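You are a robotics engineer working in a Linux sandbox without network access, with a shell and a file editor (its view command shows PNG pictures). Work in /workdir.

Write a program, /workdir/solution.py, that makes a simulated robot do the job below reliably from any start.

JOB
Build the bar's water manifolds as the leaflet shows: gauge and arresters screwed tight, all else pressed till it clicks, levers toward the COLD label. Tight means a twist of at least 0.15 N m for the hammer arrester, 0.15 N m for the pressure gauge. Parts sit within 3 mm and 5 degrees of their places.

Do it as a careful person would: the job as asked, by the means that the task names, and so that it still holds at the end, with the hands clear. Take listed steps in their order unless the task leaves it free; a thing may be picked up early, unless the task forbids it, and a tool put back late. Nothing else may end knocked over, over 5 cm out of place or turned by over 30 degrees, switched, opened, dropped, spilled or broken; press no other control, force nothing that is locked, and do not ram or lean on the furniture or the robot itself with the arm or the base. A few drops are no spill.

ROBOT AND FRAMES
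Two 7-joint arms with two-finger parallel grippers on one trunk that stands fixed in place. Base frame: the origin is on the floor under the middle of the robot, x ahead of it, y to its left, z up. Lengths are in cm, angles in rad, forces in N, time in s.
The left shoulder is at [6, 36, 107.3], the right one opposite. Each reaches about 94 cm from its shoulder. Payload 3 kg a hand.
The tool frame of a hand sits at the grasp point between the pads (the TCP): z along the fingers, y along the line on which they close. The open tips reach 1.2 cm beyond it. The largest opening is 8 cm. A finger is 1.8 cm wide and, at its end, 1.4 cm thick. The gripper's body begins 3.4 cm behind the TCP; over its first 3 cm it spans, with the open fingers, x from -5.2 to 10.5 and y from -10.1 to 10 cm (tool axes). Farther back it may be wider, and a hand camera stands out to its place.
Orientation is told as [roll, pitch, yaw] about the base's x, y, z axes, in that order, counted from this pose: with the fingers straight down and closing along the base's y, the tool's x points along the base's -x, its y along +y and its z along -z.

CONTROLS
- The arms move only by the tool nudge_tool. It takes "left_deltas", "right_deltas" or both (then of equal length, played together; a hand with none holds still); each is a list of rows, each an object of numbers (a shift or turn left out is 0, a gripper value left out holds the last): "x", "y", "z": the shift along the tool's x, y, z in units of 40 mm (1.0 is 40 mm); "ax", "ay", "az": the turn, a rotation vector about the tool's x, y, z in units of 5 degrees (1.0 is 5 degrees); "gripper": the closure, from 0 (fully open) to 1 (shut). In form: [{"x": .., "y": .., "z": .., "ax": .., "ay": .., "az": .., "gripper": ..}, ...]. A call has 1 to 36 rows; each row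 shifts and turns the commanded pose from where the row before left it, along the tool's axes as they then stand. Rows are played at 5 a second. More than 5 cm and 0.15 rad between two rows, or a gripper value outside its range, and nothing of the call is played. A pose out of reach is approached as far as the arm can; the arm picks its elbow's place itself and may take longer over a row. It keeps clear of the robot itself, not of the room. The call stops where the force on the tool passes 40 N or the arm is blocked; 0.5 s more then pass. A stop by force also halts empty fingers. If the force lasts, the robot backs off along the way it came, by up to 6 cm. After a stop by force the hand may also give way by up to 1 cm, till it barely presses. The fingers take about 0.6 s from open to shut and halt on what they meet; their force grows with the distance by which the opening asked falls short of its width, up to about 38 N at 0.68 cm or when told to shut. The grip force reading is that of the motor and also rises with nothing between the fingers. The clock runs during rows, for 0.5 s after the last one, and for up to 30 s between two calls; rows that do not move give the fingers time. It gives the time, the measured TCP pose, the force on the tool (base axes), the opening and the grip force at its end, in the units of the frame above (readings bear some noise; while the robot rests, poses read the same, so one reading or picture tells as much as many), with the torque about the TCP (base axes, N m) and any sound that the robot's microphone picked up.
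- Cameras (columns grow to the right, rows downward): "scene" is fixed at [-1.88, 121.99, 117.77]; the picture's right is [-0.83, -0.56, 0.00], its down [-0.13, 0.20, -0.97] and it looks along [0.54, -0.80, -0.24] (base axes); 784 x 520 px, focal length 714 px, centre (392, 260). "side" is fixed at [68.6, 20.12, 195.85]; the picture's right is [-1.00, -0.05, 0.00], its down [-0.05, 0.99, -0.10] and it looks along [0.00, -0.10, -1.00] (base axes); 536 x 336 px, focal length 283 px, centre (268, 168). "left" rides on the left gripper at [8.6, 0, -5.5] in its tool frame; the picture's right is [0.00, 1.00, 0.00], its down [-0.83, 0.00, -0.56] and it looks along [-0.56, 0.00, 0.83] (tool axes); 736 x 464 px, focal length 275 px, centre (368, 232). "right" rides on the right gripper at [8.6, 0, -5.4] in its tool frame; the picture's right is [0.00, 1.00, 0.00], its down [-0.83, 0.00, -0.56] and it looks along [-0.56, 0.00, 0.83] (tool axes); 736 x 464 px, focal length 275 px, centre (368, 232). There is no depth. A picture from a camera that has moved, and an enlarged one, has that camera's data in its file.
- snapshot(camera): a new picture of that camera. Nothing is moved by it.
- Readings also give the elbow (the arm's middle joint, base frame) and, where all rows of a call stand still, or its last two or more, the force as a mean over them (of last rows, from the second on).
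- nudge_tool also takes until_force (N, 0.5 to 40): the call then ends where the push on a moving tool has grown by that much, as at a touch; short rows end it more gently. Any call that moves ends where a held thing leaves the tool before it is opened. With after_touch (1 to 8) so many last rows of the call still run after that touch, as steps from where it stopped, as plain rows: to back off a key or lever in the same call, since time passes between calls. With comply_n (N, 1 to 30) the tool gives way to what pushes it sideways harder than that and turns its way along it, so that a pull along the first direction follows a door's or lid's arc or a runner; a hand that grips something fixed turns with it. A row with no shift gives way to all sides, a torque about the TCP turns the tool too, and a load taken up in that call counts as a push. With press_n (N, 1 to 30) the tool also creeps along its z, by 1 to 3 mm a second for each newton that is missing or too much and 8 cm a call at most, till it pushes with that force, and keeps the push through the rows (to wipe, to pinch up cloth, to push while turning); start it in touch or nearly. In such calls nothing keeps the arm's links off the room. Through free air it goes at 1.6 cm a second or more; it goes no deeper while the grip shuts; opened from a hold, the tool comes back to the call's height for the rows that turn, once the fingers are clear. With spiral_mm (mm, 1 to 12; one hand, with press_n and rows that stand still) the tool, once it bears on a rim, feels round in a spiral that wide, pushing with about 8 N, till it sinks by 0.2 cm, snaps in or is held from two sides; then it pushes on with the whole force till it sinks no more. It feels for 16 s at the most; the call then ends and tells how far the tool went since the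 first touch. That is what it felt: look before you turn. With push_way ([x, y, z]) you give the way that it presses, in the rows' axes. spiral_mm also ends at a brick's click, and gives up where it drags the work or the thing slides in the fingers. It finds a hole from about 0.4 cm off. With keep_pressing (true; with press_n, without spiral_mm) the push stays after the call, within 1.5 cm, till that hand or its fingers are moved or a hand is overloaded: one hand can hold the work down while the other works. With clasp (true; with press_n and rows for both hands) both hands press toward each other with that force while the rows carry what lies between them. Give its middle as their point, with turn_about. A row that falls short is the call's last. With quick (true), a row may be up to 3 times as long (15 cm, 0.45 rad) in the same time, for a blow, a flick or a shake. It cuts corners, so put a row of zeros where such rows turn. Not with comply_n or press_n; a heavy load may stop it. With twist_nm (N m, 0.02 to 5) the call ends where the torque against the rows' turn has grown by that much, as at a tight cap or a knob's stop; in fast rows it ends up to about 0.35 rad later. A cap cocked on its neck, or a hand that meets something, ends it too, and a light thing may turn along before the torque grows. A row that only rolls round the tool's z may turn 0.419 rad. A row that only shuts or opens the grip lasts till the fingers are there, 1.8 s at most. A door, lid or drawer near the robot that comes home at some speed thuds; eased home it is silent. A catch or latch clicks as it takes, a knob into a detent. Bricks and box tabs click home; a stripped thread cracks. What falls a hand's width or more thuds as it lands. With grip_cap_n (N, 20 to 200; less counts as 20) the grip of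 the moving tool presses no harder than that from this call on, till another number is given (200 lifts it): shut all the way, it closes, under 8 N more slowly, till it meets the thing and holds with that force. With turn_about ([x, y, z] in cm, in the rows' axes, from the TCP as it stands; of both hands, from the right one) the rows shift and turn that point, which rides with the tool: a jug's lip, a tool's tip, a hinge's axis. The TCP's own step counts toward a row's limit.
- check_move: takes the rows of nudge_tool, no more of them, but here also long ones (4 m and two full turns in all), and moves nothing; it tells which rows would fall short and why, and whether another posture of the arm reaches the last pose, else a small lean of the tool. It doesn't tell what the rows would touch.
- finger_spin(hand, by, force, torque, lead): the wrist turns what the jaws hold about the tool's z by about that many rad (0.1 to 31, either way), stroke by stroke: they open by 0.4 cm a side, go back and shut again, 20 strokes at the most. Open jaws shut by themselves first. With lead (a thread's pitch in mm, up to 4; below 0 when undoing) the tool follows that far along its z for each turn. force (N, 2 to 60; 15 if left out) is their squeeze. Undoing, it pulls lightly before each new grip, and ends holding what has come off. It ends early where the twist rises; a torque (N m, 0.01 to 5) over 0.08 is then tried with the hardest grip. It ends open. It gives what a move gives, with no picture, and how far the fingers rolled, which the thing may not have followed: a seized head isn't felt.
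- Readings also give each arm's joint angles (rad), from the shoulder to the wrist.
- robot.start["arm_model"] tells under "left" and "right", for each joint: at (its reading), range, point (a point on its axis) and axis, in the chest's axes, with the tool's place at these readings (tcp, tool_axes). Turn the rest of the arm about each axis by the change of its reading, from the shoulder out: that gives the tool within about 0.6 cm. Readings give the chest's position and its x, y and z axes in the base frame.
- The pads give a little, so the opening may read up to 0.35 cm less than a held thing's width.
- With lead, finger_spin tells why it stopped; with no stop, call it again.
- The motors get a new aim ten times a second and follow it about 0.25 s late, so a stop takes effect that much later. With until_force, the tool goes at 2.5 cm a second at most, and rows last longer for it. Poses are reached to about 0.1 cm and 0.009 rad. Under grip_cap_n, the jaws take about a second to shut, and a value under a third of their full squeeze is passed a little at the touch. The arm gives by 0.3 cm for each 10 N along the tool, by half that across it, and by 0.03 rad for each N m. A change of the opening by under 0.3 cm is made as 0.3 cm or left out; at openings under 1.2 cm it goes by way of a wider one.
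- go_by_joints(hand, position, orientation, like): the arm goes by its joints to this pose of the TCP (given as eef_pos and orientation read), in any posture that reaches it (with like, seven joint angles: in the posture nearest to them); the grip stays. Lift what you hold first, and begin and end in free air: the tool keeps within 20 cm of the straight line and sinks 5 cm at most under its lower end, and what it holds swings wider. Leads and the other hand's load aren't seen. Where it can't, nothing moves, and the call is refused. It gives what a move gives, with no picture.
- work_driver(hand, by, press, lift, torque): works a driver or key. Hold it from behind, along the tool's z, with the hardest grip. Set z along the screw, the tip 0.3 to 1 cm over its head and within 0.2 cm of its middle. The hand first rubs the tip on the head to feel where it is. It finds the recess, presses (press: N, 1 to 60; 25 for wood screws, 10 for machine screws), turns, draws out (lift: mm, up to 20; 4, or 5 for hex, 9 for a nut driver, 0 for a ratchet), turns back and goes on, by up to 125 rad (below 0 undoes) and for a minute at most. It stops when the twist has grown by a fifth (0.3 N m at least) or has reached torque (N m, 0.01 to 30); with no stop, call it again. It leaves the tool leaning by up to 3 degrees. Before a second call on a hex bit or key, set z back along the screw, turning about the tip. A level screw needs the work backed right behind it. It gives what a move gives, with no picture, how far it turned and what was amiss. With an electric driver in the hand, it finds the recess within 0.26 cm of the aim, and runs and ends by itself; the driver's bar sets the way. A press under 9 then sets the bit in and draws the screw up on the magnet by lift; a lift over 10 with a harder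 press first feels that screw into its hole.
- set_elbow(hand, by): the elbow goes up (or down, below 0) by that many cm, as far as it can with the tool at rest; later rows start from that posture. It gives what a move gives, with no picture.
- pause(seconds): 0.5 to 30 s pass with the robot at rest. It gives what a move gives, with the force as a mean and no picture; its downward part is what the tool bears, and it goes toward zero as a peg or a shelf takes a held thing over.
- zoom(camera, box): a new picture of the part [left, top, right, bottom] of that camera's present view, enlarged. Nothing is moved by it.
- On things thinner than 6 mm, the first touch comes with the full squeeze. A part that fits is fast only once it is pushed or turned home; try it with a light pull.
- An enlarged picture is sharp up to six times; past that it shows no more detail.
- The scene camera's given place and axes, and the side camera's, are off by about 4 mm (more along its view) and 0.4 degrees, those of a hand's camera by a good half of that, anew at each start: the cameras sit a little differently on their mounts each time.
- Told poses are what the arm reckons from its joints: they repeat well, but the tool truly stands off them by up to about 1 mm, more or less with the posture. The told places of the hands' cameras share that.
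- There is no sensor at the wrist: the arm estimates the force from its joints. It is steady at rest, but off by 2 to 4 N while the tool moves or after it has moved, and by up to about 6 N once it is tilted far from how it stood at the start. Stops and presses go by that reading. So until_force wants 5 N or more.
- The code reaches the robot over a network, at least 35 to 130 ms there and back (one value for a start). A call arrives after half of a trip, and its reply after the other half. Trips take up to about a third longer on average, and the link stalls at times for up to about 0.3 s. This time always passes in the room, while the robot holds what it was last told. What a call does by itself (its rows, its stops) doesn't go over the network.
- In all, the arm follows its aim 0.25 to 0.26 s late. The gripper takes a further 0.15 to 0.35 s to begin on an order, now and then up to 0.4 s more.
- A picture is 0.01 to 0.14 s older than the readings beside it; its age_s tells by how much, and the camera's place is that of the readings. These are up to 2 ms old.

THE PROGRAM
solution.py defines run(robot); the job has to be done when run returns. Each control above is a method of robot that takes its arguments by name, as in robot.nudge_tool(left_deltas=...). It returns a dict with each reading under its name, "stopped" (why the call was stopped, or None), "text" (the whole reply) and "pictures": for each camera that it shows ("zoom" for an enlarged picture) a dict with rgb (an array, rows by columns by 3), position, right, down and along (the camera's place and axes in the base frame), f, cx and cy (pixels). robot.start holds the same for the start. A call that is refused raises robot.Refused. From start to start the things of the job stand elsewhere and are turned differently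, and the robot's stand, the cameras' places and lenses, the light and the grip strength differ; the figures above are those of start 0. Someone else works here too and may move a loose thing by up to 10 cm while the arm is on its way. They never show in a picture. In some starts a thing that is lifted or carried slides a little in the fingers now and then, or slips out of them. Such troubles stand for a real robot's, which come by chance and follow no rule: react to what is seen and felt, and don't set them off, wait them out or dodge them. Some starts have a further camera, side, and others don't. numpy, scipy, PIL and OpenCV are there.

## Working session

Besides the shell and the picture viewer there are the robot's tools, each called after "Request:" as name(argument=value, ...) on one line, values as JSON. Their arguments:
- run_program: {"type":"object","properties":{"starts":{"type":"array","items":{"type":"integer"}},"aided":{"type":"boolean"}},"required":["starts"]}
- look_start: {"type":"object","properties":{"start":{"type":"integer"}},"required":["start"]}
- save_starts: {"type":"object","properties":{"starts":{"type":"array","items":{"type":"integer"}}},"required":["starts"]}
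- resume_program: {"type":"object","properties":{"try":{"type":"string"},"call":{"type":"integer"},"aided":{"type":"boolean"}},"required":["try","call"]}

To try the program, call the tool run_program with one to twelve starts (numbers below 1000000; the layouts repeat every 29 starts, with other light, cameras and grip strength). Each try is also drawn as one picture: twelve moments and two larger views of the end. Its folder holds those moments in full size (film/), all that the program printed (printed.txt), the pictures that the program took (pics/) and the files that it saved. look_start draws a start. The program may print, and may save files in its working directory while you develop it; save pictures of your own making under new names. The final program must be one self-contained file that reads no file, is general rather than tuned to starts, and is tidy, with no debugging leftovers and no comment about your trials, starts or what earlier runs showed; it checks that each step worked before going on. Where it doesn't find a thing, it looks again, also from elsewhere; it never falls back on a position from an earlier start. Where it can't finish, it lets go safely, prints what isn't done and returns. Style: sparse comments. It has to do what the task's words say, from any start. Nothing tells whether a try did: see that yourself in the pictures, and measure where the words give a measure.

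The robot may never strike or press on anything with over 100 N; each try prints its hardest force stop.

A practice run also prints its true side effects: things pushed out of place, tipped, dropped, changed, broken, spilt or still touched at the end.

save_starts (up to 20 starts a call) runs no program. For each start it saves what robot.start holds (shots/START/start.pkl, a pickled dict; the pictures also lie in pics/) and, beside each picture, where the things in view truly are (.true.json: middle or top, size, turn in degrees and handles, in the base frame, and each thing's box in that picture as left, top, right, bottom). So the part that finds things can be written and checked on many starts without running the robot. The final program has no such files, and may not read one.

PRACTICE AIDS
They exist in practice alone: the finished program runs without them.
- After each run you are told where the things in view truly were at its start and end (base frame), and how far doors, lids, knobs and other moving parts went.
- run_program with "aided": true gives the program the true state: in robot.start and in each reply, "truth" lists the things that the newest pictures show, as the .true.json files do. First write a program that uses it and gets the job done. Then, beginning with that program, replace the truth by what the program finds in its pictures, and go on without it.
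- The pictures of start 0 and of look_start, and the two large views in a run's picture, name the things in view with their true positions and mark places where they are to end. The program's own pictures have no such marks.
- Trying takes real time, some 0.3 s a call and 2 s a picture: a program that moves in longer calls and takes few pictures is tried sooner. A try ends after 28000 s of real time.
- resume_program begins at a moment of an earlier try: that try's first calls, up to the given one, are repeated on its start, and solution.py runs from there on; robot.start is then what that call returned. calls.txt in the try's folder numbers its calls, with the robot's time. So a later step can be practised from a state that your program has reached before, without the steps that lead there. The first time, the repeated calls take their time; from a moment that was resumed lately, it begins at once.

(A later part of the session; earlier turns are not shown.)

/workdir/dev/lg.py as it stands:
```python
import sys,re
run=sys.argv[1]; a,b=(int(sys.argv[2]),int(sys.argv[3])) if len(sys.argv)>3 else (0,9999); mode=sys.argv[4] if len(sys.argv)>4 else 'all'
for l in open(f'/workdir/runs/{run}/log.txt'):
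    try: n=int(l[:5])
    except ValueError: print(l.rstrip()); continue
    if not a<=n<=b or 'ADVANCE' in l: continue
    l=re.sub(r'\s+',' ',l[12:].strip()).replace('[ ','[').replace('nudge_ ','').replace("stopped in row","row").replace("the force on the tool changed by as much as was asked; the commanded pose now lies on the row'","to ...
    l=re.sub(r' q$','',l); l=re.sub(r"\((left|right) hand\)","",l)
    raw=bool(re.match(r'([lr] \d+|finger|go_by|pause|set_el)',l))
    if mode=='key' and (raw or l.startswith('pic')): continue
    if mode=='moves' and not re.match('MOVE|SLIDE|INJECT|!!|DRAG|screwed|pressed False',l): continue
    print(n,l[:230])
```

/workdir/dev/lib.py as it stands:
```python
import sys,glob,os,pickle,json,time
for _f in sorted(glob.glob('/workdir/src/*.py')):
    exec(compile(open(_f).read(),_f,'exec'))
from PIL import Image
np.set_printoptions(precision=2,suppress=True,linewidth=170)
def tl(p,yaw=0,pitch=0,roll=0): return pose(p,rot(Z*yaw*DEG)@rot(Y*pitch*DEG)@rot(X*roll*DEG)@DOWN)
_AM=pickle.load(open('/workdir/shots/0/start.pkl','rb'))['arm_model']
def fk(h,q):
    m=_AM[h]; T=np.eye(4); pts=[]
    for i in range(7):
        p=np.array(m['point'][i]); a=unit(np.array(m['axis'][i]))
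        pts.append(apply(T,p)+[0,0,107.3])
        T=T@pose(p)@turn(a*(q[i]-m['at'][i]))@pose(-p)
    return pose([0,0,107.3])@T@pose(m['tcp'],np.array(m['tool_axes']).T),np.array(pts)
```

```bash
cd /workdir && cat src/i_job.py
```

```text
STEPS = ("cold manifold", "hot manifold"), ("arrester", "gauge"), ("cold valve", "hot valve"), ("cold stub", "hot stub")
# How far above its seat each part meets the rim of what takes it, and below what height it has passed the rim.
ENTRY = {"manifold": (0.7, 0.4), "arrester": (1.3, 0.95), "gauge": (1.3, 0.95), "valve": (2.0, 1.5), "stub": (2.1, 1.2)}
PROBES = [0.09 * i ** 0.5 * np.array([1.3 * np.cos(2.4 * i), np.sin(2.4 * i), 0]) for i in range(1, 16)]
SCREWED, TWIST, PITCH = STEPS[1], 0.3, 1.75


class Job(Rig):
    def __init__(self, robot):
        super().__init__(robot)
        self.open = {kind: list(seats) for kind, seats in SEATS.items()}
        self.tried, self.reversed, self.flaws = [], set(), []

    def parts(self, kinds=SEATS):
        return [t for t in self.things if t.kind in kinds]

    def holds(self, part, things):
        return self.fresh_first(holds(part, self.hands, things, part is not self.board), 2)

    def fresh_first(self, options, penalty):
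        """The moves by cost, with a penalty for each time that the part was taken that way at that place before."""
        def repeats(move):
            return sum(m.part is move.part and m.hand is move.hand and near(m.grasp, move.grasp, 2, 25)
                       for m in self.tried)

        return sorted((m._replace(cost=m.cost + penalty * repeats(m)) for m in options), key=lambda m: m.cost)

    def route(self, part, things, board=None):
        seats = [(board or self.board).T @ seat for seat in self.open[part.kind]]
        return Route(part, seats, self.hands, things, self.area)

    def present_hold(self, hand):
        return [Move(hand, hand.load, hand.pose, hand.held, Grip(inv(hand.held), hand.girth, 0), None, 0)]

    def headroom(self, hand, T):
        """How far the tool has to be above T for the open hand to be clear of everything."""
        return max(4.5, 1.5 - Ground(self.things).room(apply(T, self.outline(hand, 8)), 1.5))

    def approach(self, move):
        hand, part, before = move.hand, move.part, move.part.T
        self.tried.append(move)
        height = self.headroom(hand, move.grasp) + 0.5
        self.travel(hand, shifted(move.grasp, Z * height))
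        self.observe(hand, part)
        if not near(before, part.T, 1.2, 12):
            raise Trouble(f"the {part.kind} has been moved")
        grasp = part.T @ inv(before) @ move.grasp
        hand.follow([shifted(grasp, Z * (height - 1))] * 4, width=opening(move.grip))
        hand.follow([shifted(grasp, Z * 0.6), grasp], 0.5, until_force=9)
        if hand.pose[2, 3] > grasp[2, 3] + 0.3 or not near(hand.pose, grasp, 0.6, 4):
            raise Trouble(f"the fingers did not get down beside the {part.kind}")

    def take(self, move):
        hand, part = move.hand, move.part
        self.approach(move)
        hand.grip(0)
        if abs(hand.width - move.grip.width) > 0.45:
            self.lost.add(part)
            raise Trouble(f"the fingers did not close on the {part.kind} as they should")
        self.things.remove(part)
        self.strays.discard(part)
        hand.load, hand.held, hand.girth = part, move.held, hand.width

    def release(self, hand, slack=1.5):
        if hand.width > 0.5:
            hand.grip(min(8, hand.width + slack))
        if hand.load:
            self.unload(hand)
        hand.rise(min(14, self.headroom(hand, hand.pose)))

    def hover(self, hand, goal, height, focus=None):
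        """Brings the load above its goal (which rides with the thing in focus) and gives that goal as now seen."""
        for _ in range(4):
            self.travel(hand, shifted(goal @ inv(hand.held), Z * height))
            held, before = hand.held, [t.T for t in self.things]
            base = focus.T if focus else np.eye(4)
            self.observe(hand, focus)
            goal = (focus.T if focus else np.eye(4)) @ inv(base) @ goal
            same = near(held, hand.held, 0.6, 6) and all(near(T, t.T, 1, 5) for T, t in zip(before, self.things))
            if not same and not moves(self.present_hold(hand), goal, 0, Ground(self.things)):
                raise Trouble(f"the {hand.load.kind} can't go there as things now stand")
            above = shifted(goal @ inv(hand.held), Z * height)
            if near(hand.pose, above, 0.5, 2.5):
                return goal
        raise Trouble(f"the {hand.load.kind} does not come to rest above its place")

    def lower(self, hand, goal, start, force):
        """Lowers the load from start cm above the goal till it bears; gives how far above the goal it stands."""
        T = goal @ inv(hand.held)
        above = shifted(T, Z * max(start, hand.pose[2, 3] - T[2, 3] - 0.5))
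        if hand.follow([above] + [shifted(T, Z * start)] * 2, 0.5, until_force=10):
            self.check_load(hand)
            hand.follow([shifted(T, -Z * 0.5)], 0.18, until_force=force)
        self.check_load(hand)
        return self.height(hand, goal)

    def height(self, hand, goal):
        return (hand.pose @ hand.held)[2, 3] - goal[2, 3]

    def set_down(self, hand, goal):
        part = hand.load
        goal = self.hover(hand, goal, 1.5)
        if self.lower(hand, goal, 0.6, 5) > 0.7:
            raise Trouble(f"something is in the way under the {part.kind}")
        self.release(hand)
        part.T = shifted(goal, (part.T[:3, 3] - goal[:3, 3]) * (1, 1, 0))

    def enter(self, hand, goal):
        """Gets the load past the rim of its seat."""
        rim, inside = ENTRY[hand.load.family]
        for attempt in range(3):
            goal = self.hover(hand, goal, rim + 1.5, self.board)
            askew = -hand.held[2, 2] < np.cos(2.5 * DEG) or np.hypot(*inv(hand.held)[:2, 3]) > 0.55
            if askew and hand.load.kind in SCREWED:
                raise Trouble(f"the {hand.load.kind} sits askew in the fingers")
            touch = self.lower(hand, goal, rim + 0.5, 6)
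            if inside < touch < rim + 0.5 and not attempt and hand.load.family != "stub":
                hand.push([hand.aim] * 3, 9, spiral_mm=4)
                self.check_load(hand)
            elif inside < touch < rim + 0.5:
                for probe in PROBES:
                    hand.rise(0.5)
                    if self.lower(hand, shifted(goal, hand.pose[:3, :3] @ probe), touch + 0.4, 6) < inside:
                        break
            if self.height(hand, goal) < inside:
                return goal
            hand.rise(2.5)
        raise Trouble(f"the {hand.load.kind} does not enter its seat")

    def lift(self, hand, height):
        """Lifts the load bit by bit; tells whether it came free. One that holds fast is set back."""
        start = hand.pose
        for _ in range(10):
            if hand.pose[2, 3] < start[2, 3] + height - 0.3:
                hand.rise(0.75)
                self.check_load(hand)
                if hand.force[2] < -14:
                    hand.follow([start])
                    return False
        return True

    def press_on_top(self, hand, goal):
        """Lets go of the load in its seat and presses it with the shut fingertips; without a click, takes it again."""
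        grasp, height = goal @ inv(hand.held), np.clip(self.height(hand, goal), 0, 1)
        top = np.r_[grasp[:2, 3], apply(goal, hand.load.cloud)[:, 2].max()]
        on_top = pose(top - 1.2 * grasp[:3, 2], grasp[:3, :3])
        over_grasp = shifted(grasp, Z * (on_top[2, 3] - grasp[2, 3] + 2))
        hand.grip(hand.girth + 1.5)
        hand.follow([over_grasp], 1.0)
        hand.follow([shifted(on_top, Z * 2)], 1.0)
        hand.grip(0)
        for pace in 0.15, 0.25:
            if "snap" not in hand.heard:
                hand.follow([shifted(on_top, Z * height), shifted(on_top, hand.sway(45) - Z * 2.3)], pace)
                hand.follow([shifted(on_top, Z * 2)], 1.0)
        if "snap" not in hand.heard:
            hand.grip(hand.girth + 1.5)
            hand.follow([over_grasp, shifted(grasp, Z * height)], 0.5, until_force=9)
            hand.grip(0)
            self.check_load(hand)

    def press(self, hand, goal):
        """Presses the load home, harder and harder, and tells whether it clicked; one that stays loose is taken off."""
        part, last = hand.load, 0
        may_be_reversed = part.kind in FLIPS and part not in self.reversed and self.height(hand, goal) < 0.35
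        wiggle = (0, 1.5, 0, -1.5) * 2 * (part.family != "manifold")
        for force, turns in (16, ()), (23, ()), (30, ()), (30, wiggle):
            if "snap" not in hand.heard:
                hand.bear_down(force, hand.sway(force - last), turns)
                self.check_load(hand)
                last = force
        hand.bear_down(6, hand.sway(-last))
        for attempt in range(4):
            if "snap" not in hand.heard and (attempt or not may_be_reversed):
                self.press_on_top(hand, goal)
            if "snap" in hand.heard:
                return True
            if self.lift(hand, 3):
                if part.kind not in FLIPS:
                    raise Trouble(f"the {part.kind} did not click")
                hand.held = hand.held @ FLIPS[part.kind]
                self.reversed.add(part)
                raise Trouble(f"the {part.kind} has to go the other way round")
        return False

    def screw(self, hand):
        """Screws the load down its thread and tells whether it got tight; one that jams early is taken off."""
        part = hand.load
        centred = shifted(hand.pose, ((hand.pose @ hand.held)[:3, 3] - hand.pose[:3, 3]) * (1, 1, 0))
        if gap(hand.pose, centred)[0] > 0.15:
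            hand.held = inv(centred) @ hand.pose @ hand.held
            hand.grip(hand.girth + 0.5)
            hand.follow([centred])
        for _ in range(2):
            rolled = 0
            for _ in range(4):
                rolled += hand.spin(31, torque=TWIST, lead=PITCH)
                if hand.stopped:
                    break
            if "twist" in hand.stopped and rolled > 12:
                return True
            if hand.width > hand.girth - 0.7:
                hand.spin(-min(31, rolled + 3), lead=-PITCH)
                hand.grip(0)
            if self.lift(hand, 3):
                raise Trouble(f"the {part.kind} did not get tight")
        return False

    def fit(self, hand, goal):
        part, hand.heard = hand.load, ""
        goal = self.enter(hand, goal)
        if not (self.screw(hand) if part.kind in SCREWED else self.press(hand, goal)):
            self.flaws.append(f"one {part.kind} is stuck in its seat, but not home")
        self.release(hand)
        self.things.remove(part)
        seats = self.open[part.kind]
        self.board.add(part, seats.pop(np.argmin([gap(self.board.T @ seat, goal)[0] for seat in seats])))

    def perform(self, move):
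        on_board = inv(self.board.T) @ move.goal
        self.take(move)
        if not self.lift(move.hand, 1.5):
            self.release(move.hand, move.grip.slack)
            raise Trouble(f"the {move.part.kind} is caught on something")
        if any(gap(seat, on_board)[0] < 1 for seat in self.open[move.part.kind]):
            self.fit(move.hand, self.board.T @ on_board)
        else:
            self.set_down(move.hand, move.goal)

    def free_hands(self):
        """Puts down what a hand still holds, and lifts the hands clear."""
        for hand in self.hands:
            if hand.load is self.board or (not hand.load and hand.width < 7.5):
                self.release(hand)
            for _ in range(3):
                try:
                    if hand.load:
                        part = hand.load.at(hand.pose @ hand.held)
                        for move in self.route(part, self.things).aside(self.present_hold(hand)):
                            self.set_down(hand, move.goal)
                except Trouble as trouble:
                    print(trouble)
            if hand.load:
                self.let_go(hand)

    def let_go(self, hand):
        """Lowers the load as it hangs onto the nearest free bench."""
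        part, ground = hand.load, Ground(self.things)
        rest = as_it_hangs(part.at(hand.pose @ hand.held))
        goals, costs = spots(part, [rest], ground, self.area, lambda cells: 0.02 * np.abs(distances(hand, cells) - 55))
        for move in moves(self.present_hold(hand), pose(Z * 1.5) @ goals, costs, ground)[:1]:
            with suppress(Trouble):
                self.travel(hand, move.goal @ inv(hand.held))
        if hand.load:
            hand.follow([shifted(hand.aim, Z * (BENCH - hand.pose[2, 3]))], 0.4, until_force=6)
        self.release(hand)
        self.lost.add(part)

    def built(self, kind, shift):
        """The board as it will stand, shifted, when the turn of this kind of part has come."""
        board = self.board.at(shifted(self.board.T, shift))
        last = next(i for i, step in enumerate(STEPS) if kind in step)
        for other in sum(STEPS[:last + 1], ()):
            for seat in self.open[other] if other != kind else ():
                board.add(Thing(other), seat)
        return board

    def make_room(self, shift):
        """The next move that takes a part away from where the board will cover it or hem it in."""
        fixed = [self.leaflet, self.rack]
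        sweep = [Thing("board", shifted(self.board.T, s * shift)) for s in np.linspace(0, 1, 5)] * bool(shift.any())
        space = clearances(sweep)
        for part in self.parts(sum(STEPS[:3], ())):
            later = [self.built(part.kind, shift)] + sweep
            covered = sweep and space[Ground.index(apply(part.T, part.probes))].min() < 1.2
            worn = sum(m.part is part for m in self.tried) > 6
            if not worn and (covered or not any(m.cost < 3 for m in holds(part, self.hands, fixed + later))):
                others = self.others(part)
                for move in self.route(part, others + later, later[0]).aside(self.holds(part, others)):
                    return move

    def slide(self, move):
        """Draws a thing along by a grip, or pushes it with shut fingertips."""
        hand, shift = move.hand, (move.goal - move.part.T)[:3, 3]
        (self.take if move.grip.width else self.approach)(move)
        hand.follow([shifted(hand.aim, shift)], 0.9, **({} if move.part is self.board else {"until_force": 15}))
        self.release(hand, move.grip.slack)
        if move.part is self.board:
            self.board.T = flat(*self.board.T[:2, 3], BENCH, heading(self.board.T[:3, 0]))
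            self.observe(hand, self.board)
        else:
            move.part.T = move.goal
            self.lost.add(move.part)

    def drag(self, shift):
        others = self.others(self.board)
        options = [m._replace(cost=m.cost - 0.1 * (m.grasp[:3, 3] - self.board.T[:3, 3]) @ unit(shift))
                   for m in self.holds(self.board, others)]
        for move in moves(sorted(options, key=lambda m: m.cost), shifted(self.board.T, shift), 0, Ground(others))[:1]:
            return self.slide(move)
        raise Trouble("no hand can draw the board nearer")

    def dislodge(self, part):
        """Slides a part that can't be lifted; tells whether there was a way to."""
        found = self.fresh_first(slides(part, self.hands, self.others(part), self.area), 0.5)
        if found:
            self.slide(found[0])
        return bool(found)

    def retrieve(self, part, step):
        """Deals with a part that has fallen onto other things; tells whether there was a way to."""
        others = self.others(part)
        route, options = self.route(part, others), self.holds(part, others)
        found = (route.best(options) if part.kind in step else []) or route.aside(options)
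        if found:
            self.perform(found[0])
        return bool(found) or self.dislodge(part)

    def unblock(self, parts):
        """A move that takes away another part that keeps the hands from one of these."""
        fixed = [t for t in self.things if t not in self.parts()]
        for part in parts:
            for hold in self.holds(part, fixed)[:1]:
                hand = apply(hold.grasp, [(0, 0, 0), (0, 0, -22)])
                space = [Thing("board", flat(x, y, BENCH, a)) for x, y, _ in hand for a in SPINS[:12:3]]
                for other in sorted(self.parts(), key=lambda t: np.linalg.norm(t.middle() - part.middle()))[1:]:
                    ground, others = Ground([other]), self.others(other)
                    if rate(hold.hand, hold.grasp[None], opening(hold.grip), ground, ground)[0] == np.inf:
                        for move in self.route(other, others + space).aside(self.holds(other, others)):
                            return move

    def choose(self, kinds):
        parts = [p for p in self.parts(kinds) if self.open[p.kind]]
        plans = [(self.route(p, self.others(p)), self.holds(p, self.others(p))) for p in parts]
        found = [m for route, options in plans for m in route.direct(options) if m.cost < 4]
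        for route, options in sorted(plans, key=lambda p: p[1][0].cost if p[1] else np.inf):
            if not any(m.cost < 5 for m in found):
                found += route.best(options)
        for route, options in plans:
            found = found or route.roomy(options)[0]
        found.sort(key=lambda m: m.cost + 0.03 * gap(m.part.T, self.board.T)[0])
        return found[0] if found else self.unblock(parts)

    def advance(self, step):
        """Does the next thing that the step needs."""
        self.seek()
        if any(self.retrieve(part, step) for part in self.parts() if part in self.strays):
            return
        move, shift = None, np.zeros(3)
        if step is STEPS[1]:
            shift = berth(self.board, self.rack, self.hands, [self.leaflet, self.rack], self.parts(), self.area)
        if step in STEPS[:2]:
            move = self.make_room(shift)
        if not move and shift.any():
            return self.drag(shift)
        move = move or self.choose(step)
        if move:
            self.perform(move)
        elif not any(self.dislodge(part) for part in self.parts(step)):
            raise Stuck("no way to go on with " + " or ".join(step))

    def build(self):
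        self.survey()
        for step in STEPS:
            troubles = 0
            for _ in range(70):
                if not any(self.open[kind] for kind in step):
                    break
                try:
                    self.advance(step)
                except Trouble as trouble:
                    print(trouble)
                    troubles += 7 if isinstance(trouble, Stuck) else 1
                    if troubles > 20:
                        return
                    self.free_hands()
            else:
                return


def run(robot):
    job = Job(robot)
    for stage in job.build, job.free_hands, job.park:
        try:
            stage()
        except Exception as trouble:
            print(trouble)
    flaws = job.flaws + [f"{len(seats)} x {kind} not fitted" for kind, seats in job.open.items() if seats]
    print("Not done: " + "; ".join(flaws) if flaws else "Both manifolds are built.")
```

```bash
cd /workdir && cat src/b_arm.py && sed -n 195,292p src/g_plan.py && python dev/lg.py 047_start117 136 150 all | cut -c1-260
```

```text
LIMITS = np.array([[-2.862, 2.862], [-1.728, 1.728], [-2.862, 2.862], [0.105, 3.037], [-2.862, 2.862],
                   [-0.576, 3.124], [-3.648, 2.077]])
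UPPER, FORE, HAND = np.array([8.25, 0, 31.6]), np.array([-8.25, 0, 38.4]), np.array([-8.8, 0, 20.7])
ROLLS = np.arange(LIMITS[6, 0] + 0.15, LIMITS[6, 1] - 0.15, 0.05)


def dot(a, b):
    return (a * b).sum(-1)


def postures(tools, shoulder, side):
    """The best posture for each tool pose: its cost (inf if out of reach), joints, and points from the elbow on."""
    mirror = np.array([1, -side, 1.0])
    R = tools[:, :3, :3] * mirror * mirror[:, None]
    c, s = np.cos(ROLLS)[:, None], np.sin(ROLLS)[:, None]
    x, y, z3 = R[:, None, :, 0], R[:, None, :, 1], R[:, None, :, 2]
    x3, y3 = c * x - s * y, s * x + c * y
    wrist = ((tools[:, :3, 3] - shoulder) * mirror)[:, None] - HAND[0] * x3 - HAND[2] * z3
    d = np.linalg.norm(wrist, axis=-1)
    a, b = np.linalg.norm(UPPER), np.linalg.norm(FORE)
    bend = np.arccos(np.clip((d * d - a * a - b * b) / (2 * a * b), -1, 1))
    q4 = bend + np.arctan2(UPPER[0], UPPER[2]) - np.arctan2(FORE[0], FORE[2])
    along = (FORE[2] + UPPER[0] * np.sin(q4) + UPPER[2] * np.cos(q4)) / d
    u = wrist / d[..., None]
    ux, uz = dot(u, x3), dot(u, z3)
    ratio = along / np.hypot(ux, uz)
    q6 = wrap(np.arctan2(-ux, uz) - np.arccos(np.clip(ratio, -1, 1)))
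    z2 = np.cos(q6)[..., None] * z3 - np.sin(q6)[..., None] * x3
    y2 = unit(np.cross(u, z2) + 1e-9)
    x2 = np.cross(y2, z2)
    q5 = np.arctan2(-dot(y3, x2), dot(y3, y2))
    c, s = np.cos(q4)[..., None], np.sin(q4)[..., None]
    x1, z1 = c * x2 + s * z2, c * z2 - s * x2
    flip = np.where(z1[..., 0] - x1[..., 2] < 0, -1, 1)
    q1, q2 = np.arctan2(flip * z1[..., 1], flip * z1[..., 0]), flip * np.arccos(np.clip(z1[..., 2], -1, 1))
    q3 = np.arctan2(flip * y2[..., 2], -flip * x1[..., 2])
    q = np.stack([q1, q2, q3, q4, q5, q6, ROLLS + 0 * q1], -1)
    room = np.minimum(q - LIMITS[:, 0], LIMITS[:, 1] - q)
    cost = (np.maximum(0, 0.45 - room) ** 2).sum(-1) * 12 + 2.5 * y2[..., 2] ** 2 + 0.3 * q5 ** 2
    cost = cost + 0.25 * np.maximum(0, d - 67.5) ** 2
    cost[(room.min(-1) < 0.08) | (d > 71.3) | (np.abs(ratio) > 1) | (x2[..., 2] > 0.3)] = np.inf
    i = np.arange(len(tools)), cost.argmin(1)
    wrist, x2, z2, y3, x3, z3 = wrist[i], x2[i], z2[i], y3[i], x3[i], z3[:, 0]
    balls = [wrist - FORE[0] * x2 - FORE[2] * z2] + [wrist - k * z2 for k in (38, 30, 22)]
    balls += [wrist - 12 * z2 + k * y3 for k in (-5, 5)] + [wrist + k * y3 for k in (-7, 0, 7)]
    balls += [wrist + HAND[0] * x3 + k * z3 for k in (-3, 3)]
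    return cost[i], q[i], np.stack(balls, 1) * mirror + shoulder
        room = ground.arm_room(balls)
        crowded = 0.3 * np.clip(6 - ground.room(balls, 8.5), 0, 3) + 4 * np.maximum(0, 0.6 - room)
        cost[i] = np.where(room > 0, strain + tight + crowded, np.inf)
    return cost + 0.8 * (1 - tools[:, 2, 2] ** 2) + 6 * np.maximum(0, 0.62 + tools[:, 2, 2])


def variants(part):
    """The poses that a part may be taken to have; a lying round part is turned as in its rest first."""
    T, axis = part.T, part.T[:3, 2]
    if part.family not in ROUND:
        return [T]
    if abs(axis[2]) > 0.8:
        return [T @ turn(Z * spin) for spin in SPINS]
    level = pose(T[:3, 3], np.c_[np.cross(unit(np.cross(Z, axis)), axis), unit(np.cross(Z, axis)), axis])
    return [level, level @ turn(Z * np.pi)]


def layings(part):
    """The ways to lay the part on its side."""
    rests = RESTS[part.family][1:3]
    return [rests[0], rests[0] @ turn(Z * np.pi)] if part.family in ROUND else rests


def grips(part):
    return GRIPS.get(part.kind) or GRIPS[part.family]


def sensible(tools):
    return (tools[..., 2, 2] < -0.3) & (np.abs(tools[..., 2, 1]) < 0.3)


def rated(part, pairs, hands, things):
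    """Those of these (pose of the part, grip) that a hand can take, as moves without a goal, cheapest first."""
    bare, ground, found = Ground(things), Ground(things + [part]), []
    options = [Move(None, part, nudged(T @ g.tool, np.r_[0, 0, 0, Z * g.skew]), inv(g.tool), g, None, g.cost)
               for T, g in pairs]
    for hand in hands if options else ():
        costs = rate(hand, np.array([m.grasp for m in options]), [opening(m.grip) for m in options], ground, bare)
        found += [m._replace(hand=hand, cost=m.cost + c) for m, c in zip(options, costs) if c < np.inf]
    return sorted(found, key=lambda m: m.cost)


def free_holds(part, some, hands, things, count):
    found = rated(part, [(part.T, g) for g in some], hands, things)
    return list(islice((m for m in found if clear_of(part.kind, m.grip.tool, m.grip.width)), count))


def holds(part, hands, things, anyhow=False):
    """The ways to take hold of the part and lift it, cheapest first."""
    def usable(poses, some):
        return rated(part, [(T, g) for T, g in product(poses, some) if sensible(T @ g.tool)], hands, things)

    found = usable(variants(part), grips(part))
    if not any(m.cost < 2.5 for m in found) and abs(part.T[2, 2]) < 0.8:
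        found += usable(variants(part)[:1], far_grips(part.family))
    if anyhow and not any(m.cost < 4 for m in found):
        part_as_laid = part.at(variants(part)[0])
        some = [g for g in free_grips(part_as_laid) if g.cost < 7 and sensible(part_as_laid.T @ g.tool)]
        found += [m._replace(part=part) for m in free_holds(part_as_laid, some, hands, things, 150)]
    return sorted(found, key=lambda m: m.cost)


def moves(options, goals, costs, ground):
    """The best move to each of the goals that has one, cheapest first."""
    goals, costs = np.reshape(goals, (-1, 4, 4)), np.ravel(costs)
    best, tried, worked = [None] * len(goals), set(), []
    for option in options:
        tools, key = goals @ inv(option.held), (option.hand, id(option.grip))
        i = np.flatnonzero(sensible(tools) & (costs < np.inf))
        if len(i) and key not in tried and worked.count(option.hand) < 6:
            tried.add(key)
            total = rate(option.hand, tools[i], option.grip.width + option.grip.slack, ground, ground)
            total += option.cost + costs[i]
            total += 0.15 * np.arccos(np.clip(tools[i, :3, 0] @ option.grasp[:3, 0], -1, 1))
            worked += [option.hand] * int(total.min() < np.inf)
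            for k, cost in zip(i, total):
                if cost < (best[k].cost if best[k] else np.inf):
                    best[k] = option._replace(goal=goals[k], cost=cost)
    return sorted(filter(None, best), key=lambda m: m.cost)


def brink(part, area):
    """For each cell: the danger that the part, let fall there, leaves the bench."""
    inward = ndimage.distance_transform_edt(area) - ndimage.distance_transform_edt(~area)
    rolls = part.family in ("arrester", "stub")
    return np.maximum(0, (18 if rolls else 9) - inward.reshape(-1) * Ground.CELL) ** 2 / 50


def as_it_hangs(part):
    return pose(Z * (part.T[2, 3] - apply(part.T, part.cloud)[:, 2].min()), part.T[:3, :3])


def spots(part, rests, ground, area, merit, count=16):
    """Poses (place by turn) in which the part can rest on free bench inside area, and their costs."""
    free = area & (ground.maps[0.25] < BENCH + 0.1)
    space = (ndimage.distance_transform_edt(free) * Ground.CELL).reshape(-1)
    cells = np.argwhere(free[::8, ::8]) * 8 * Ground.CELL + Ground.LO
    cells = np.c_[cells, np.full(len(cells), BENCH)]
136 r 17 [51.36, 0.63, 89.66] F [0.1, 0.7, -1.8] w 2.55 q [0.6 0.34 0.08 2.1 -0.05 0.7 -2.21]
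137 pic 30 right
137 in hand 0.63x111 0.61x119 0.62x122 0.63x118 0.62x109 0.62x121 0.56x123 0.57x119 [-0.05 -0.05 -0.01] [0.36 0.01 -1.26] TRUE [17.45 -13.37 -11.87] tilt 90/0
137 locate board [1.13] [54.32 13.02 76.38] moved [-0.17 0.01 0. ] 0.4 TRUE [-0.03 -0.03 0.05] tilt 0/0
138 r 4 {uf: 10} [51.21, 0.81, 88.87] F [-0.7, 0.6, -2.3] w 2.55
139 r 13 {uf: 6} [51.13, 0.71, 87.73] F [-0.9, -1.0, -0.2] w 2.55 q [0.61 0.38 0.08 2.1 -0.05 0.66 -2.18] STOP row 7 : touchs line, as far along as t
139 lower: height 0.74
139 entered: height 0.74 off [-0.01 0.1 ]
140 finger r 0 {'by': 31, 'force': 25, 'torque': 0.3, 'lead': 1.75} [51.0, 0.73, 87.11] F [-0.5, 0.5, -1.0] w 3.96 q {'fingers rolled': 20.246, 'strokes': 7}
141 finger r 0 {'by': 31, 'force': 25, 'torque': 0.3, 'lead': 1.75} [50.95, 0.67, 87.0] F [-0.9, 0.5, -1.1] w 3.96 q {'fingers rolled': 4.869, 'strokes': 9} STOP the twist at the wrist rose to the torque asked for
141 screwed True height 0.01
142 r 1 [50.95, 0.67, 87.0] F [-0.9, 0.5, -1.0] w 5.46
143 r 3 [50.95, 0.6, 91.51] F [-0.2, 0.3, -0.7] w 5.46
143 MOVE right arrester [68.77 -12.72 75.28] -> [66. -32. 74.] lean 42>48 skew 0 cost 5.1
144 r 29 [68.57, -12.27, 85.25] F [0.3, 1.1, 1.4] w 7.94 q [1.45 1.13 -1.07 1.9 0.4 0.48 -1.93] {'the right forearm leant on something, up to 28 N': ''} STOP row 29 : the force on the tool passed its limit at 108 N (the readings are f
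144 !! the right hand met something on its way
144 MOVE right arrester [68.77 -12.72 75.28] -> [68.06 -25.57 75.28] lean 0>0 skew 0 cost 4.2
145 r 27 [66.94, -11.01, 80.34] F [-1.3, 2.1, -1.3] w 7.94 q [1.27 1.18 -1.1 1.68 1.18 1.1 0.56] {'the right forearm leant on something, up to 14 N': ''}
146 set_el r 0 {'by': 10.044314663893601} [66.91, -11.0, 80.39] F [-2.3, 0.6, -0.6] w 7.94 q [0.63 0.73 -0.26 1.76 0.27 0.7 1. ]
147 pic 31 right
147 locate arrester [1.18] [68.73 -12.82 75.28] moved [-0.04 -0.09 0. ] 0.1 TRUE [0.06 0.03 0.02] tilt 90/90
148 r 4 [66.95, -11.11, 79.37] F [-0.5, 0.1, -0.5] w 4.05
149 r 9 {uf: 9} [66.94, -11.05, 75.38] F [-2.0, 1.7, 0.9] w 4.05 q [0.61 0.83 -0.23 1.73 0.3 0.62 0.98]
150 r 1 [66.93, -11.05, 75.39] F [-2.0, 1.9, 1.0] w 2.46
```

```bash
cd /workdir && cat dev/sag.py dev/elbow.py /tmp/q.py; cat dev/suffix.py | head -120
```

```text
exec(open('/workdir/dev/lib.py').read())
import re
R=[]
for g in sys.argv[1:]:
  for f in sorted(glob.glob('/workdir/runs/'+g+'/log.txt')):
    for l in open(f):
        m=re.search(r'^\s*(\d+) .* nudge_ ([lr]) (\d+) .* q \[([^\]]*)\]',l)
        if not m: continue
        h='left' if m[2]=='l' else 'right'; s=1 if h=='left' else -1
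        q=np.array(m[4].split(),float); T,p=fk(h,q)
        c,qq,b=postures(T[None],np.array([6,36*s,107.3]),s)
        if c[0]<np.inf: R.append((np.arccos(-T[2,2])/DEG,b[0,0,2]-p[3][2],np.linalg.norm(b[0,7]-p[4]),b[0,7,2]-p[4][2],f.split('/')[-2],m[1]))
A=np.array([r[:4] for r in R])
for lo,hi in (0,5),(5,20),(20,35),(35,50),(50,90):
    a=A[(A[:,0]>=lo)&(A[:,0]<hi)]; print(lo,hi,len(a),'elbow sag',np.percentile(a[:,1],[50,95,99,100]).round(1),'wrist off',np.percentile(a[:,2],[50,95,99,100]).round(1),'wrist sag',np.percentile(a[:,3],[50,95,99,100]).round(1))
for r in sorted(R,key=lambda r:-r[3])[:5]: print(np.round(r[:4],1),r[4:])
exec(open('/workdir/dev/lib.py').read())
import re
D=[]
for g in sys.argv[1:]:
  for f in sorted(glob.glob('/workdir/runs/'+g+'/log.txt')):
    rows=[]
    for l in open(f):
        m=re.search(r'^\s*(\d+) .* (nudge_|go_by_|set_el) ([lr]) .* q \[([^\]]*)\]',l)
        if not m: continue
        h='left' if m[3]=='l' else 'right'; s=1 if h=='left' else -1
        q=np.array(m[4].split(),float); T,p=fk(h,q)
        c,qq,b=postures(T[None],np.array([6,36*s,107.3]),s)
        if c[0]==np.inf: continue
        T2,p2=fk(h,qq[0]*np.array([1,1,1,1,1,1,1])) if s<0 else fk(h,qq[0]*np.array([-1,1,-1,1,-1,1,1]))
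        e=b[0][0]; w=b[0][7]
        rows.append((int(m[1]),h[0],np.linalg.norm(p[3]-e),e[2]-p[3][2],np.linalg.norm(p[4]-w),abs(q[0])+abs(q[2]),T[2,3]))
    D+=rows
    big=[r for r in rows if r[3]>3]
    print(f.split('/')[-2],len(rows),'dev>20:',len(big),' '.join('%d%s:%.0f/%.0f/%.0f'%r[:5] for r in big[:7]))
A=np.array([r[2:] for r in D])
for i,n in enumerate(('elbow dist','elbow lower','wrist dist','q0+q2')): print(n,np.percentile(A[:,i],[50,75,90,95,99,100]))
import sys; sys.argv=sys.argv[:1]
exec(open('/workdir/dev/why.py').read().split("if __name__")[0])
j=load_state('/workdir/runs/047_start117/state_143.pkl')
h=j.hands[1]; q0=np.array([0.61,0.38,0.08,2.1,-0.05,0.66,-2.18])
m=j.choose(STEPS[1]); print(m.hand.name,m.grasp[:3,3],m.cost)
T,p=fk('right',[1.45,1.13,-1.07,1.9,0.4,0.48,-1.93]); print(T[:3,3],spread(T)[3:]); print(p[3:])
A=fk('right',q0)[0]; A[:3,3]=[50.95,0.6,91.51]
h.aim=h.pose=A; h.joints=q0; h.held=np.eye(4)
goal=shifted(m.grasp,Z*(j.headroom(h,m.grasp)+.5)); g=Ground(j.things)
W=np.array(path(h,goal,g,j.outline(h,8)))
c,q,b=postures(W,h.shoulder,h.side)
for T,c_,q_,b_ in zip(W,c,q,b): print(T[:3,3].round(1),spread(T)[[3,4,6]].round(2),'%.2f'%c_,q_.round(2),b_[7].round(0))
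print([(t.kind,t.middle().round(0).tolist(),apply(t.T,t.cloud)[:,2].max().round(1)) for t in j.things if t.family in('rack','board','arrester','gauge')])


import os, pickle, time, traceback
np.set_printoptions(precision=2, suppress=True, linewidth=200)
_log = open('log.txt', 'w', buffering=1)
_S = {'n': 0, 'clock': 0, 'truth': None, 'pics': 0}
_print = print
def L(*a): _print('%4d %6.1f' % (_S['n'], _S['clock']), *a, file=_log)
def print(*a):
    if isinstance(a[0], Exception) and not isinstance(a[0], Trouble): L(traceback.format_exc()); _print(traceback.format_exc()[-600:])
    L('!!', *a); _S['prints'] = _S.get('prints', 0) + 1
    if _S['prints'] < 10 and not (_INJ and 'slipped' in str(a)) or 'Not done' in str(a) or 'built' in str(a): _print('%d:' % _S['n'], *a)
def _eul(T): return Rotation.from_matrix(T[:3, :3]).as_euler('xyz', degrees=True)
class _Proxy:
    def __init__(s, r): s._r = r; s.start = r.start; s.Refused = r.Refused
    def __getattr__(s, name):
        def f(**k):
            r = _inject(s._r, k) if name == 'nudge_tool' and _S.get('doom') else None
            if r is None: r = getattr(s._r, name)(**k)
            _S['n'] += 1; _S['clock'] = r.get('clock', _S['clock'])
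            if 'truth' in r: _S['truth'] = r['truth']
            if name == 'snapshot': _S['pics'] += 1; L('    pic', _S['pics'], k['camera']); return r
            h = k.get('hand') or ('left' if 'left_deltas' in k else 'right')
            o = {a: (np.round(b, 2).tolist() if a == 'push_way' else b) for a, b in k.items() if 'deltas' not in a and a != 'hand'}
            rows = k.get(h + '_deltas', [])
            L('     ', name[:6], h[0], len(rows), o or '', r[h + '_eef_pos'], 'F', r[h + '_force'], 'w', r[h + '_width'],
              'q', np.array(r[h + '_joint angles']) if len(rows) > 8 or name == 'set_elbow' else '', 'HEARD ' + str(r['heard']) if 'heard' in r else '',
              {a: r[a] for a in r if a.startswith(('fingers', 'strokes', 'the '))} or '', 'STOP ' + r['stopped'][:150] if r['stopped'] else '')
            return r
        return f
_INJ = eval(open('/workdir/dev/inject.txt').read()) if os.path.exists('/workdir/dev/inject.txt') else {}
def _inject(r, k):
    hand, t = _S['doom']; rows = k.get(hand.name + '_deltas')
    if not hand.load or len(k) > 1: _S['doom'] = None; return
    if not rows: return
    i = int(t / 0.2)
    if i >= len(rows): _S['doom'] = hand, max(0, t - 0.2 * len(rows) - 0.5); return
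    _S['doom'] = None; rows = [dict(x) for x in rows[:i + 3]]; rows[i]['gripper'] = max(0, 1 - (hand.girth + 0.9) / 8)
    r.nudge_tool(**{hand.name + '_deltas': rows + [{'x': 0.0}]}); _S['n'] += 1
    out = dict(r.nudge_tool(**{hand.name + '_deltas': [{'gripper': 1.0}]})); out['stopped'] = 'the held thing left the tool (injected)'
    L('INJECT', hand.load.kind, out[hand.name + '_eef_pos']); return out
def _doom(s, r, c, m):
    rng = _S.setdefault('rng', np.random.default_rng(int(abs(s.board.T[0, 3]) * 1000)))
    if m.goal is not None and m.part.family in _INJ and rng.random() < _INJ[m.part.family] and _S.get('dooms', 0) < _INJ.get('most', 8):
        _S['doom'] = m.hand, rng.uniform(*_INJ.get('time', (0.6, 8))); _S['dooms'] = _S.get('dooms', 0) + 1
def _wrap(cls, name, before=None, after=None):
    old = getattr(cls, name)
    def f(self, *a, **k):
        c = before(self, *a, **k) if before else None
        r = old(self, *a, **k)
        if after: after(self, r, c, *a, **k)
        return r
    setattr(cls, name, f)
def _lean(T): return np.arccos(np.clip(-T[2, 2], -1, 1)) / DEG
def _state(self, step):
    done = {k: [i for i, s in enumerate(SEATS[k]) if not any(s is o for o in v)] for k, v in self.open.items()}
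    pickle.dump(dict(things=[(t.kind, t.T, t in self.lost) for t in self.things], done=done, strays=[t in self.strays for t in self.things], area=np.packbits(self.area),
                     hands=[(h.mount, h.camera, h.shoulder) for h in self.hands]), open('state_%d.pkl' % _S['n'], 'wb'))
    L('ADVANCE', step[0], 'cpu %.0f' % time.process_time())
_wrap(Job, 'advance', _state)
_wrap(Job, 'perform', lambda s, m: L('MOVE', m.hand.name, m.part.kind, m.part.middle(), '->', m.goal[:3, 3], 'lean %.0f>%.0f skew %.0f cost %.1f' % (
    _lean(m.grasp), _lean(m.goal @ inv(m.held)), m.grip.skew / DEG, m.cost)))
_wrap(Job, 'take', None, _doom)
_wrap(Job, 'press_on_top', lambda *a: L('   ON TOP'))
_wrap(Job, 'slide', lambda s, m: L('SLIDE', m.hand.name, m.part.kind, m.part.middle(), 'by', (m.goal - m.part.T)[:2, 3], 'w %.1f lean %.0f' % (m.grip.width, _lean(m.grasp))))
_wrap(Job, 'drag', lambda s, v: L('DRAG', v))
_wrap(Job, 'lower', None, lambda s, r, c, *a: L('   lower: height %.2f' % r))
_wrap(Job, 'enter', None, lambda s, r, c, h, g: L('   entered: height %.2f' % s.height(h, r), 'off', (h.pose @ h.held)[:2, 3] - r[:2, 3]))
_wrap(Job, 'press', None, lambda s, r, c, h, g: L('   pressed', 'snap' in h.heard, 'height %.2f' % s.height(h, g)))
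_wrap(Job, 'screw', None, lambda s, r, c, h: L('   screwed', r, 'height %.2f' % ((h.pose @ h.held)[2, 3] - 80.4)))
_settle = settle
def settle(*a, **k):
    r = _settle(*a, **k); _S.setdefault('scores', []).append(round(float(r[1]), 2)); return r
_fit = fit
def fit(*a, **k):
    r = _fit(*a, **k); _S.setdefault('fits', []).append('%.2fx%d' % r[1:]); return r
def _b(s, *a): _S['scores'] = []
def _lb(s, t, *a): _b(s); return t.T
_wrap(Rig, 'locate', _lb, lambda s, r, c, t, *a: L('   locate', t.kind, _S['scores'], 'LOST' if t in s.lost else 'STRAY' if t in s.strays else '', t.middle(), 'moved', t.T[:3, 3] - c[:3, 3], '%.1f' % (gap(c, t.T)[1] / DEG), _tr(t)))
def _tr(t):
    if not _S['truth']: return ''
    T = _S['truth']['things'] if isinstance(_S['truth'], dict) else _S['truth']
    c = apply(t.T, (surface(t.kind)[0].min(0) + surface(t.kind)[0].max(0)) / 2)
    o = [x for x in T if t.family in x['name'].split()[-1] and 'centre' in x]
    if not o: return 'TRUE none'
    x = min(o, key=lambda x: np.linalg.norm(c - x['centre']))
    return 'TRUE %s tilt %s/%.0f' % (np.array(x['centre']) - c, x.get('tilt'), np.arccos(np.clip(t.T[2, 2], -1, 1)) / DEG)
def _mb(s, h, v):
    _S['fits'] = []; _S.setdefault('meas', []).append(dict(pic=_S['pics'], n=_S['n'], kind=h.load.kind, pose=h.pose, held=h.held, width=h.width, mount=h.mount,
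        things=[(t.kind, t.T) for t in s.things], truth=_S['truth']))
    pickle.dump(_S['meas'], open('meas.pkl', 'wb')); return h.held
def _ma(s, r, c, h, v):
    D = h.held @ inv(c); L('   in hand', ' '.join(_S['fits']), D[:3, 3], rotvec(D[:3, :3]) / DEG, _tr(h.load.at(h.pose @ h.held)))
_wrap(Rig, 'measure', _mb, _ma)
_wrap(Rig, 'find', _b, lambda s, r, c, k, *a: L('   find', k, _S['scores'], [t.middle().round(1).tolist() for t in s.things if t.kind == k]))
def _sa(s, r, c):
    pickle.dump(([(t.kind, t.T) for t in s.things], [h.mount for h in s.hands]), open('found.pkl', 'wb'))
    L('mounts', [(h.mount[:3, 3], rotvec(h.mount[:3, :3]) / DEG) for h in s.hands])
    if os.path.exists('/workdir/dev/survey_only'): raise Trouble('survey only')
_wrap(Rig, 'survey', None, _sa)
_run = run
def run(robot):
    t0 = time.time(); p = _Proxy(robot)
    if 'arm_model' not in robot.start or robot.start.get('clock', 0) > 1:
        f = open('/workdir/dev/resume.txt').read().strip(); st = pickle.load(open(f, 'rb')); _S['n'] = int(f.split('_')[-1][:-4])
        s0 = pickle.load(open('/workdir/shots/0/start.pkl', 'rb'))
        p.start = {**s0, **robot.start, 'pictures': s0['pictures']}
        def survey(self):
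            for h, (m, c, sh) in zip(self.hands, st['hands']): h.mount, h.camera, h.shoulder = m, c, sh
            self.things = [Thing(k, T) for k, T, _ in st['things']]
            self.lost = {t for t, x in zip(self.things, st['things']) if x[2]}
            self.leaflet, self.board, self.rack = (next(t for t in self.things if t.kind == k) for k in ('leaflet', 'board', 'rack'))
            self.area = np.unpackbits(st['area'])[:Ground.SHAPE[0] * Ground.SHAPE[1]].reshape(Ground.SHAPE) > 0
            for k, idx in st['done'].items():
                for i in idx: self.board.add(Thing(k), SEATS[k][i])
                self.open[k] = [s for i, s in enumerate(SEATS[k]) if i not in idx]
        Job.survey = survey
    try:
        _run(p)
        if 'truth' in robot.start:
```

```bash
cd /workdir && python dev/lg.py 047_start137 204 240 all | cut -c1-230; grep -h "passed its limit" runs/04*/log.txt | sed 's/.*limit at \([0-9]*\) N.*/\1/' | sort -n | uniq -c | tr '\n' ' '
```

```text
204 r 3 [66.08, -36.39, 83.06] F [0.4, -1.6, 0.8] w 4.01
204 MOVE right arrester [65.93 -36.08 78.12] -> [57.78 -5.69 80.4 ] lean 0>0 skew 0 cost 0.0
205 r 24 [65.93, -36.09, 85.64] F [-0.3, 0.3, -0.2] w 7.99 q [-0.09 0.46 0.09 2.04 -0.07 0.64 -1. ]
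206 pic 44 right
206 locate arrester [1.08] [66.05 -36.09 78.12] moved [0.12 -0.01 0. ] 0.0 TRUE [-0.15 0.09 0. ] tilt 0/0
207 r 4 [65.99, -36.03, 84.55] F [-0.1, 0.8, -0.1] w 4.01
208 r 9 {uf: 9} [66.06, -36.0, 80.67] F [0.7, 0.4, 0.2] w 4.01 q [-0.09 0.57 0.08 2.02 -0.09 0.56 -0.99]
209 r 1 [66.06, -36.01, 80.65] F [0.7, 0.1, -0.2] w 2.54
210 r 1 [66.04, -36.02, 81.37] F [0.8, -0.9, -2.1] w 2.54
211 r 1 [66.02, -36.03, 82.14] F [1.4, 0.5, -0.8] w 2.5
212 r 18 [57.94, -5.57, 89.81] F [-0.2, -0.4, 3.3] w 2.47 q [0.29 0.4 0.25 2.02 -0.14 0.74 -0.55]
213 pic 45 right
213 in hand 0.28x98 0.29x102 0.20x109 0.22x104 0.57x91 0.65x92 0.55x99 0.41x90 [0.29 0.01 1.19] [-0.16 0.01 -0.73] TRUE [-0.05 0.21 -0.34] tilt 1/0
213 locate board [1.17] [59.88 6.94 76.38] moved [-0.02 0.07 0. ] 0.2 TRUE [-0.19 0.02 0.05] tilt 0/0
214 r 2 [57.76, -5.35, 90.78] F [0.5, -1.1, -1.9] w 2.47
215 pic 46 right
215 in hand 0.51x92 0.60x98 0.49x103 0.45x95 0.58x81 0.63x91 0.58x98 0.49x91 [-0.01 0. 0. ] [-0.06 -0. -0.61] TRUE [-0.1 0.21 -0.39] tilt 1/0
215 locate board [1.21] [59.9 6.95 76.38] moved [0.02 0.01 0. ] 0.0 TRUE [-0.21 0.01 0.05] tilt 0/0
216 r 4 {uf: 10} [57.83, -5.26, 90.01] F [0.9, -0.8, -0.2] w 2.47
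217 r 13 {uf: 6} [57.88, -5.2, 89.82] F [0.9, -0.5, 1.0] w 2.47 q [0.3 0.4 0.25 2.02 -0.14 0.74 -0.51] STOP row 4 : touchs line, as far along as t
217 lower: height 1.63
218 r 3 {'press_n': 9, 'push_way': [0.0, 0.0, 1.0], 'spiral_mm': 4} [58.06, -5.27, 89.19] F [0.1, 0.1, 0.8] w 2.47 q {'the right tool went since the first touch': [0.2, -0.08, -0.62]} STOP row 3 : it sank and bears again, or is he
219 r 2 [58.11, -5.28, 91.45] F [0.2, 1.7, -12.9] w 2.47
220 r 2 [57.85, -5.42, 91.09] F [0.0, -1.1, -9.1] w 2.47
221 pic 47 right
221 in hand 0.72x93 0.70x96 0.58x104 0.54x99 [0.42 -0.02 0.01] [1.6 -0.01 -2.56] TRUE [-0.03 0.35 -0.31] tilt 4/2
221 locate board [0.91] [59.93 7.04 76.38] moved [0.03 0.1 0. ] 1.1 TRUE [-0.14 -0.99 1.15] tilt 4/0
222 r 2 [58.21, -4.79, 90.95] F [-0.3, -2.0, -8.7] w 2.47
223 pic 48 right
223 in hand 0.71x92 0.59x101 0.43x107 0.55x95 [-0.09 0.03 0. ] [0.1 -0.01 -2.19] TRUE [-0.11 0.25 -0.35] tilt 3/1
223 locate board [0.85] [60.12 7.5 76.38] moved [0.19 0.46 0. ] 0.4 TRUE [-0.23 -0.65 1.05] tilt 3/0
224 r 2 [58.37, -4.5, 91.01] F [-0.2, -2.2, -9.7] w 2.47
225 pic 49 right
225 in hand 0.74x96 0.60x105 0.46x113 0.49x96 [0.05 0.01 0.01] [-0.01 -0.01 -1.98] TRUE [-0.05 0.25 -0.31] tilt 3/0
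225 locate board [0.85] [60.28 7.94 76.38] moved [0.15 0.43 0. ] 0.0 TRUE [-0.28 -0.78 1.15] tilt 3/0
226 r 2 [58.47, -3.96, 91.03] F [0.8, -2.0, -10.5] w 2.47
227 pic 50 right
227 in hand 0.77x95 0.60x109 0.52x108 0.60x97 [0.02 0.01 0.01] [-0.15 -0.01 -1.69] TRUE [-0.08 0.31 -0.32] tilt 3/0
227 locate board [0.79] [60.33 8.24 76.38] moved [0.05 0.3 0. ] 0.3 TRUE [-0.24 -0.58 1.15] tilt 3/0
227 !! the arrester sits askew in the fingers
228 r 17 [63.47, -22.13, 88.6] F [-0.1, -2.9, -6.8] w 2.5 q [0.06 0.39 0.18 2.06 -0.09 0.7 -0.81] STOP row 10 : the force on the tool passed its limit at 40 N (the readings are from after the stop); the commanded pose is now the m
228 !! the right hand met something on its way
229 r 9 [66.6, -32.89, 88.38] F [-0.6, -3.9, -5.3] w 2.5 q [-0.1 0.43 0.15 2. -0.07 0.72 -1.06] STOP row 7 : the force on the tool passed its limit at 54 N (the readings are from after the stop); the commanded pose is now the me
229 !! the right hand met something on its way
230 r 4 [66.75, -32.9, 88.34] F [-2.5, 2.1, -5.4] w 2.5 q STOP row 3 : the force on the tool passed its limit at 48 N (the readings are from after the stop); the commanded pose is now the me
230 !! the right hand met something on its way
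231 r 4 [66.93, -33.18, 88.37] F [-0.4, -3.3, -3.6] w 2.5 q STOP row 3 : the force on the tool passed its limit at 54 N (the readings are from after the stop); the commanded pose is now the me
232 r 36 {uf: 6} [66.92, -33.18, 88.38] F [1.0, -2.6, -7.5] w 2.5 q [-0.11 0.44 0.16 1.99 -0.06 0.72 -1.09] STOP row 2 : touchs line, as far along as t
233 r 1 [66.94, -33.19, 88.41] F [0.2, -0.3, 0.2] w 4.01
234 r 3 [66.85, -33.05, 92.87] F [0.8, -0.6, -2.6] w 4.01
235 r 19 [72.85, -33.64, 91.02] F [-0.7, -0.8, 0.6] w 7.99 q [-0.36 0.59 0.45 1.72 -0.32 0.91 -2.92]
236 pic 51 right
237 r 18 [63.6, -38.98, 91.05] F [-0.8, 0.0, 0.0] w 7.99 q [-0.18 0.3 0.13 2.11 -0.06 0.73 -1.06]
238 pic 52 right
239 r 14 [61.46, -30.69, 91.01] F [0.7, -0.6, 0.4] w 7.99 q [0.12 0.25 -0.02 2.19 0.01 0.7 0.61]
240 pic 53 right
240 locate arrester [0.86, 1.21, 0.51, 0.6, 0.41, 1.16, 1.2, 1.19, 1.06] [73.56 -43.48 75.28] moved [10.37 -8. -5.29] 88.3 TRUE [-6.68 10.47 9.92] tilt 0/90
240 locate hot stub [0.1, 0.65, 0.41, 0.46, 0.46, 0.7, 0.67, 0.63, 0.63] STRAY [85.5 -39.97 79.39] moved [5.92 -9.42 0.44] 19.2 TRUE [-1.16 -0.15 -0.21] tilt 0/19
240 locate cold stub [0.05, 0.63, 0.45, 0.69, 0.44, 0.82, 0.86, 0.34, 0.73] STRAY [64.9 -29.05 77.71] moved [-8.51 -0.68 6.51] 144.9 TRUE [16.93 -5.46 1.13] tilt 0/145
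240 locate cold stub [0.0, 0.43, 0.59, 0.55, 0.41, 0.79, 0.8, 0.75, 0.81] STRAY [83.28 -35.11 79.3 ] moved [4. -11.36 0.39] 20.9 TRUE [-1.45 0.53 -0.12] tilt 0/21
240 locate hot stub [0.22, 0.62, 0.44, 0.39, 0.39, 0.4] LOST [74.79 -24.36 79.2 ] moved [0. 0. 0.] 0.0 TRUE [7.11 -10.24 -0. ] tilt 0/0
240 locate hot stub [0.01, 0.6, 0.26, 0.5, 0.34, 0.38, 0.42] LOST [80.61 -18.18 79.2 ] moved [0. 0. 0.] 0.0 TRUE [6.79 -14.02 -0. ] tilt 0/0
240 locate cold stub [0.04, 0.69, 0.7, 0.41, 0.51] LOST [74.61 -18.36 79.2 ] moved [0. 0. 0.] 0.0 TRUE [7.29 -16.24 -0. ] tilt 0/0
240 locate arrester [0.17, 0.53, 0.44, 0.54, 0.3, 1.08, 1.06, 1.04, 1.05] STRAY [67.03 -33.13 85.24] moved [-1.03 -9.45 5.84] 89.7 TRUE [-0.13 0.13 -0.02] tilt 0/0
      1 40       2 48       3 49       1 52       2 54       1 62       1 71       1 73       1 108 
```

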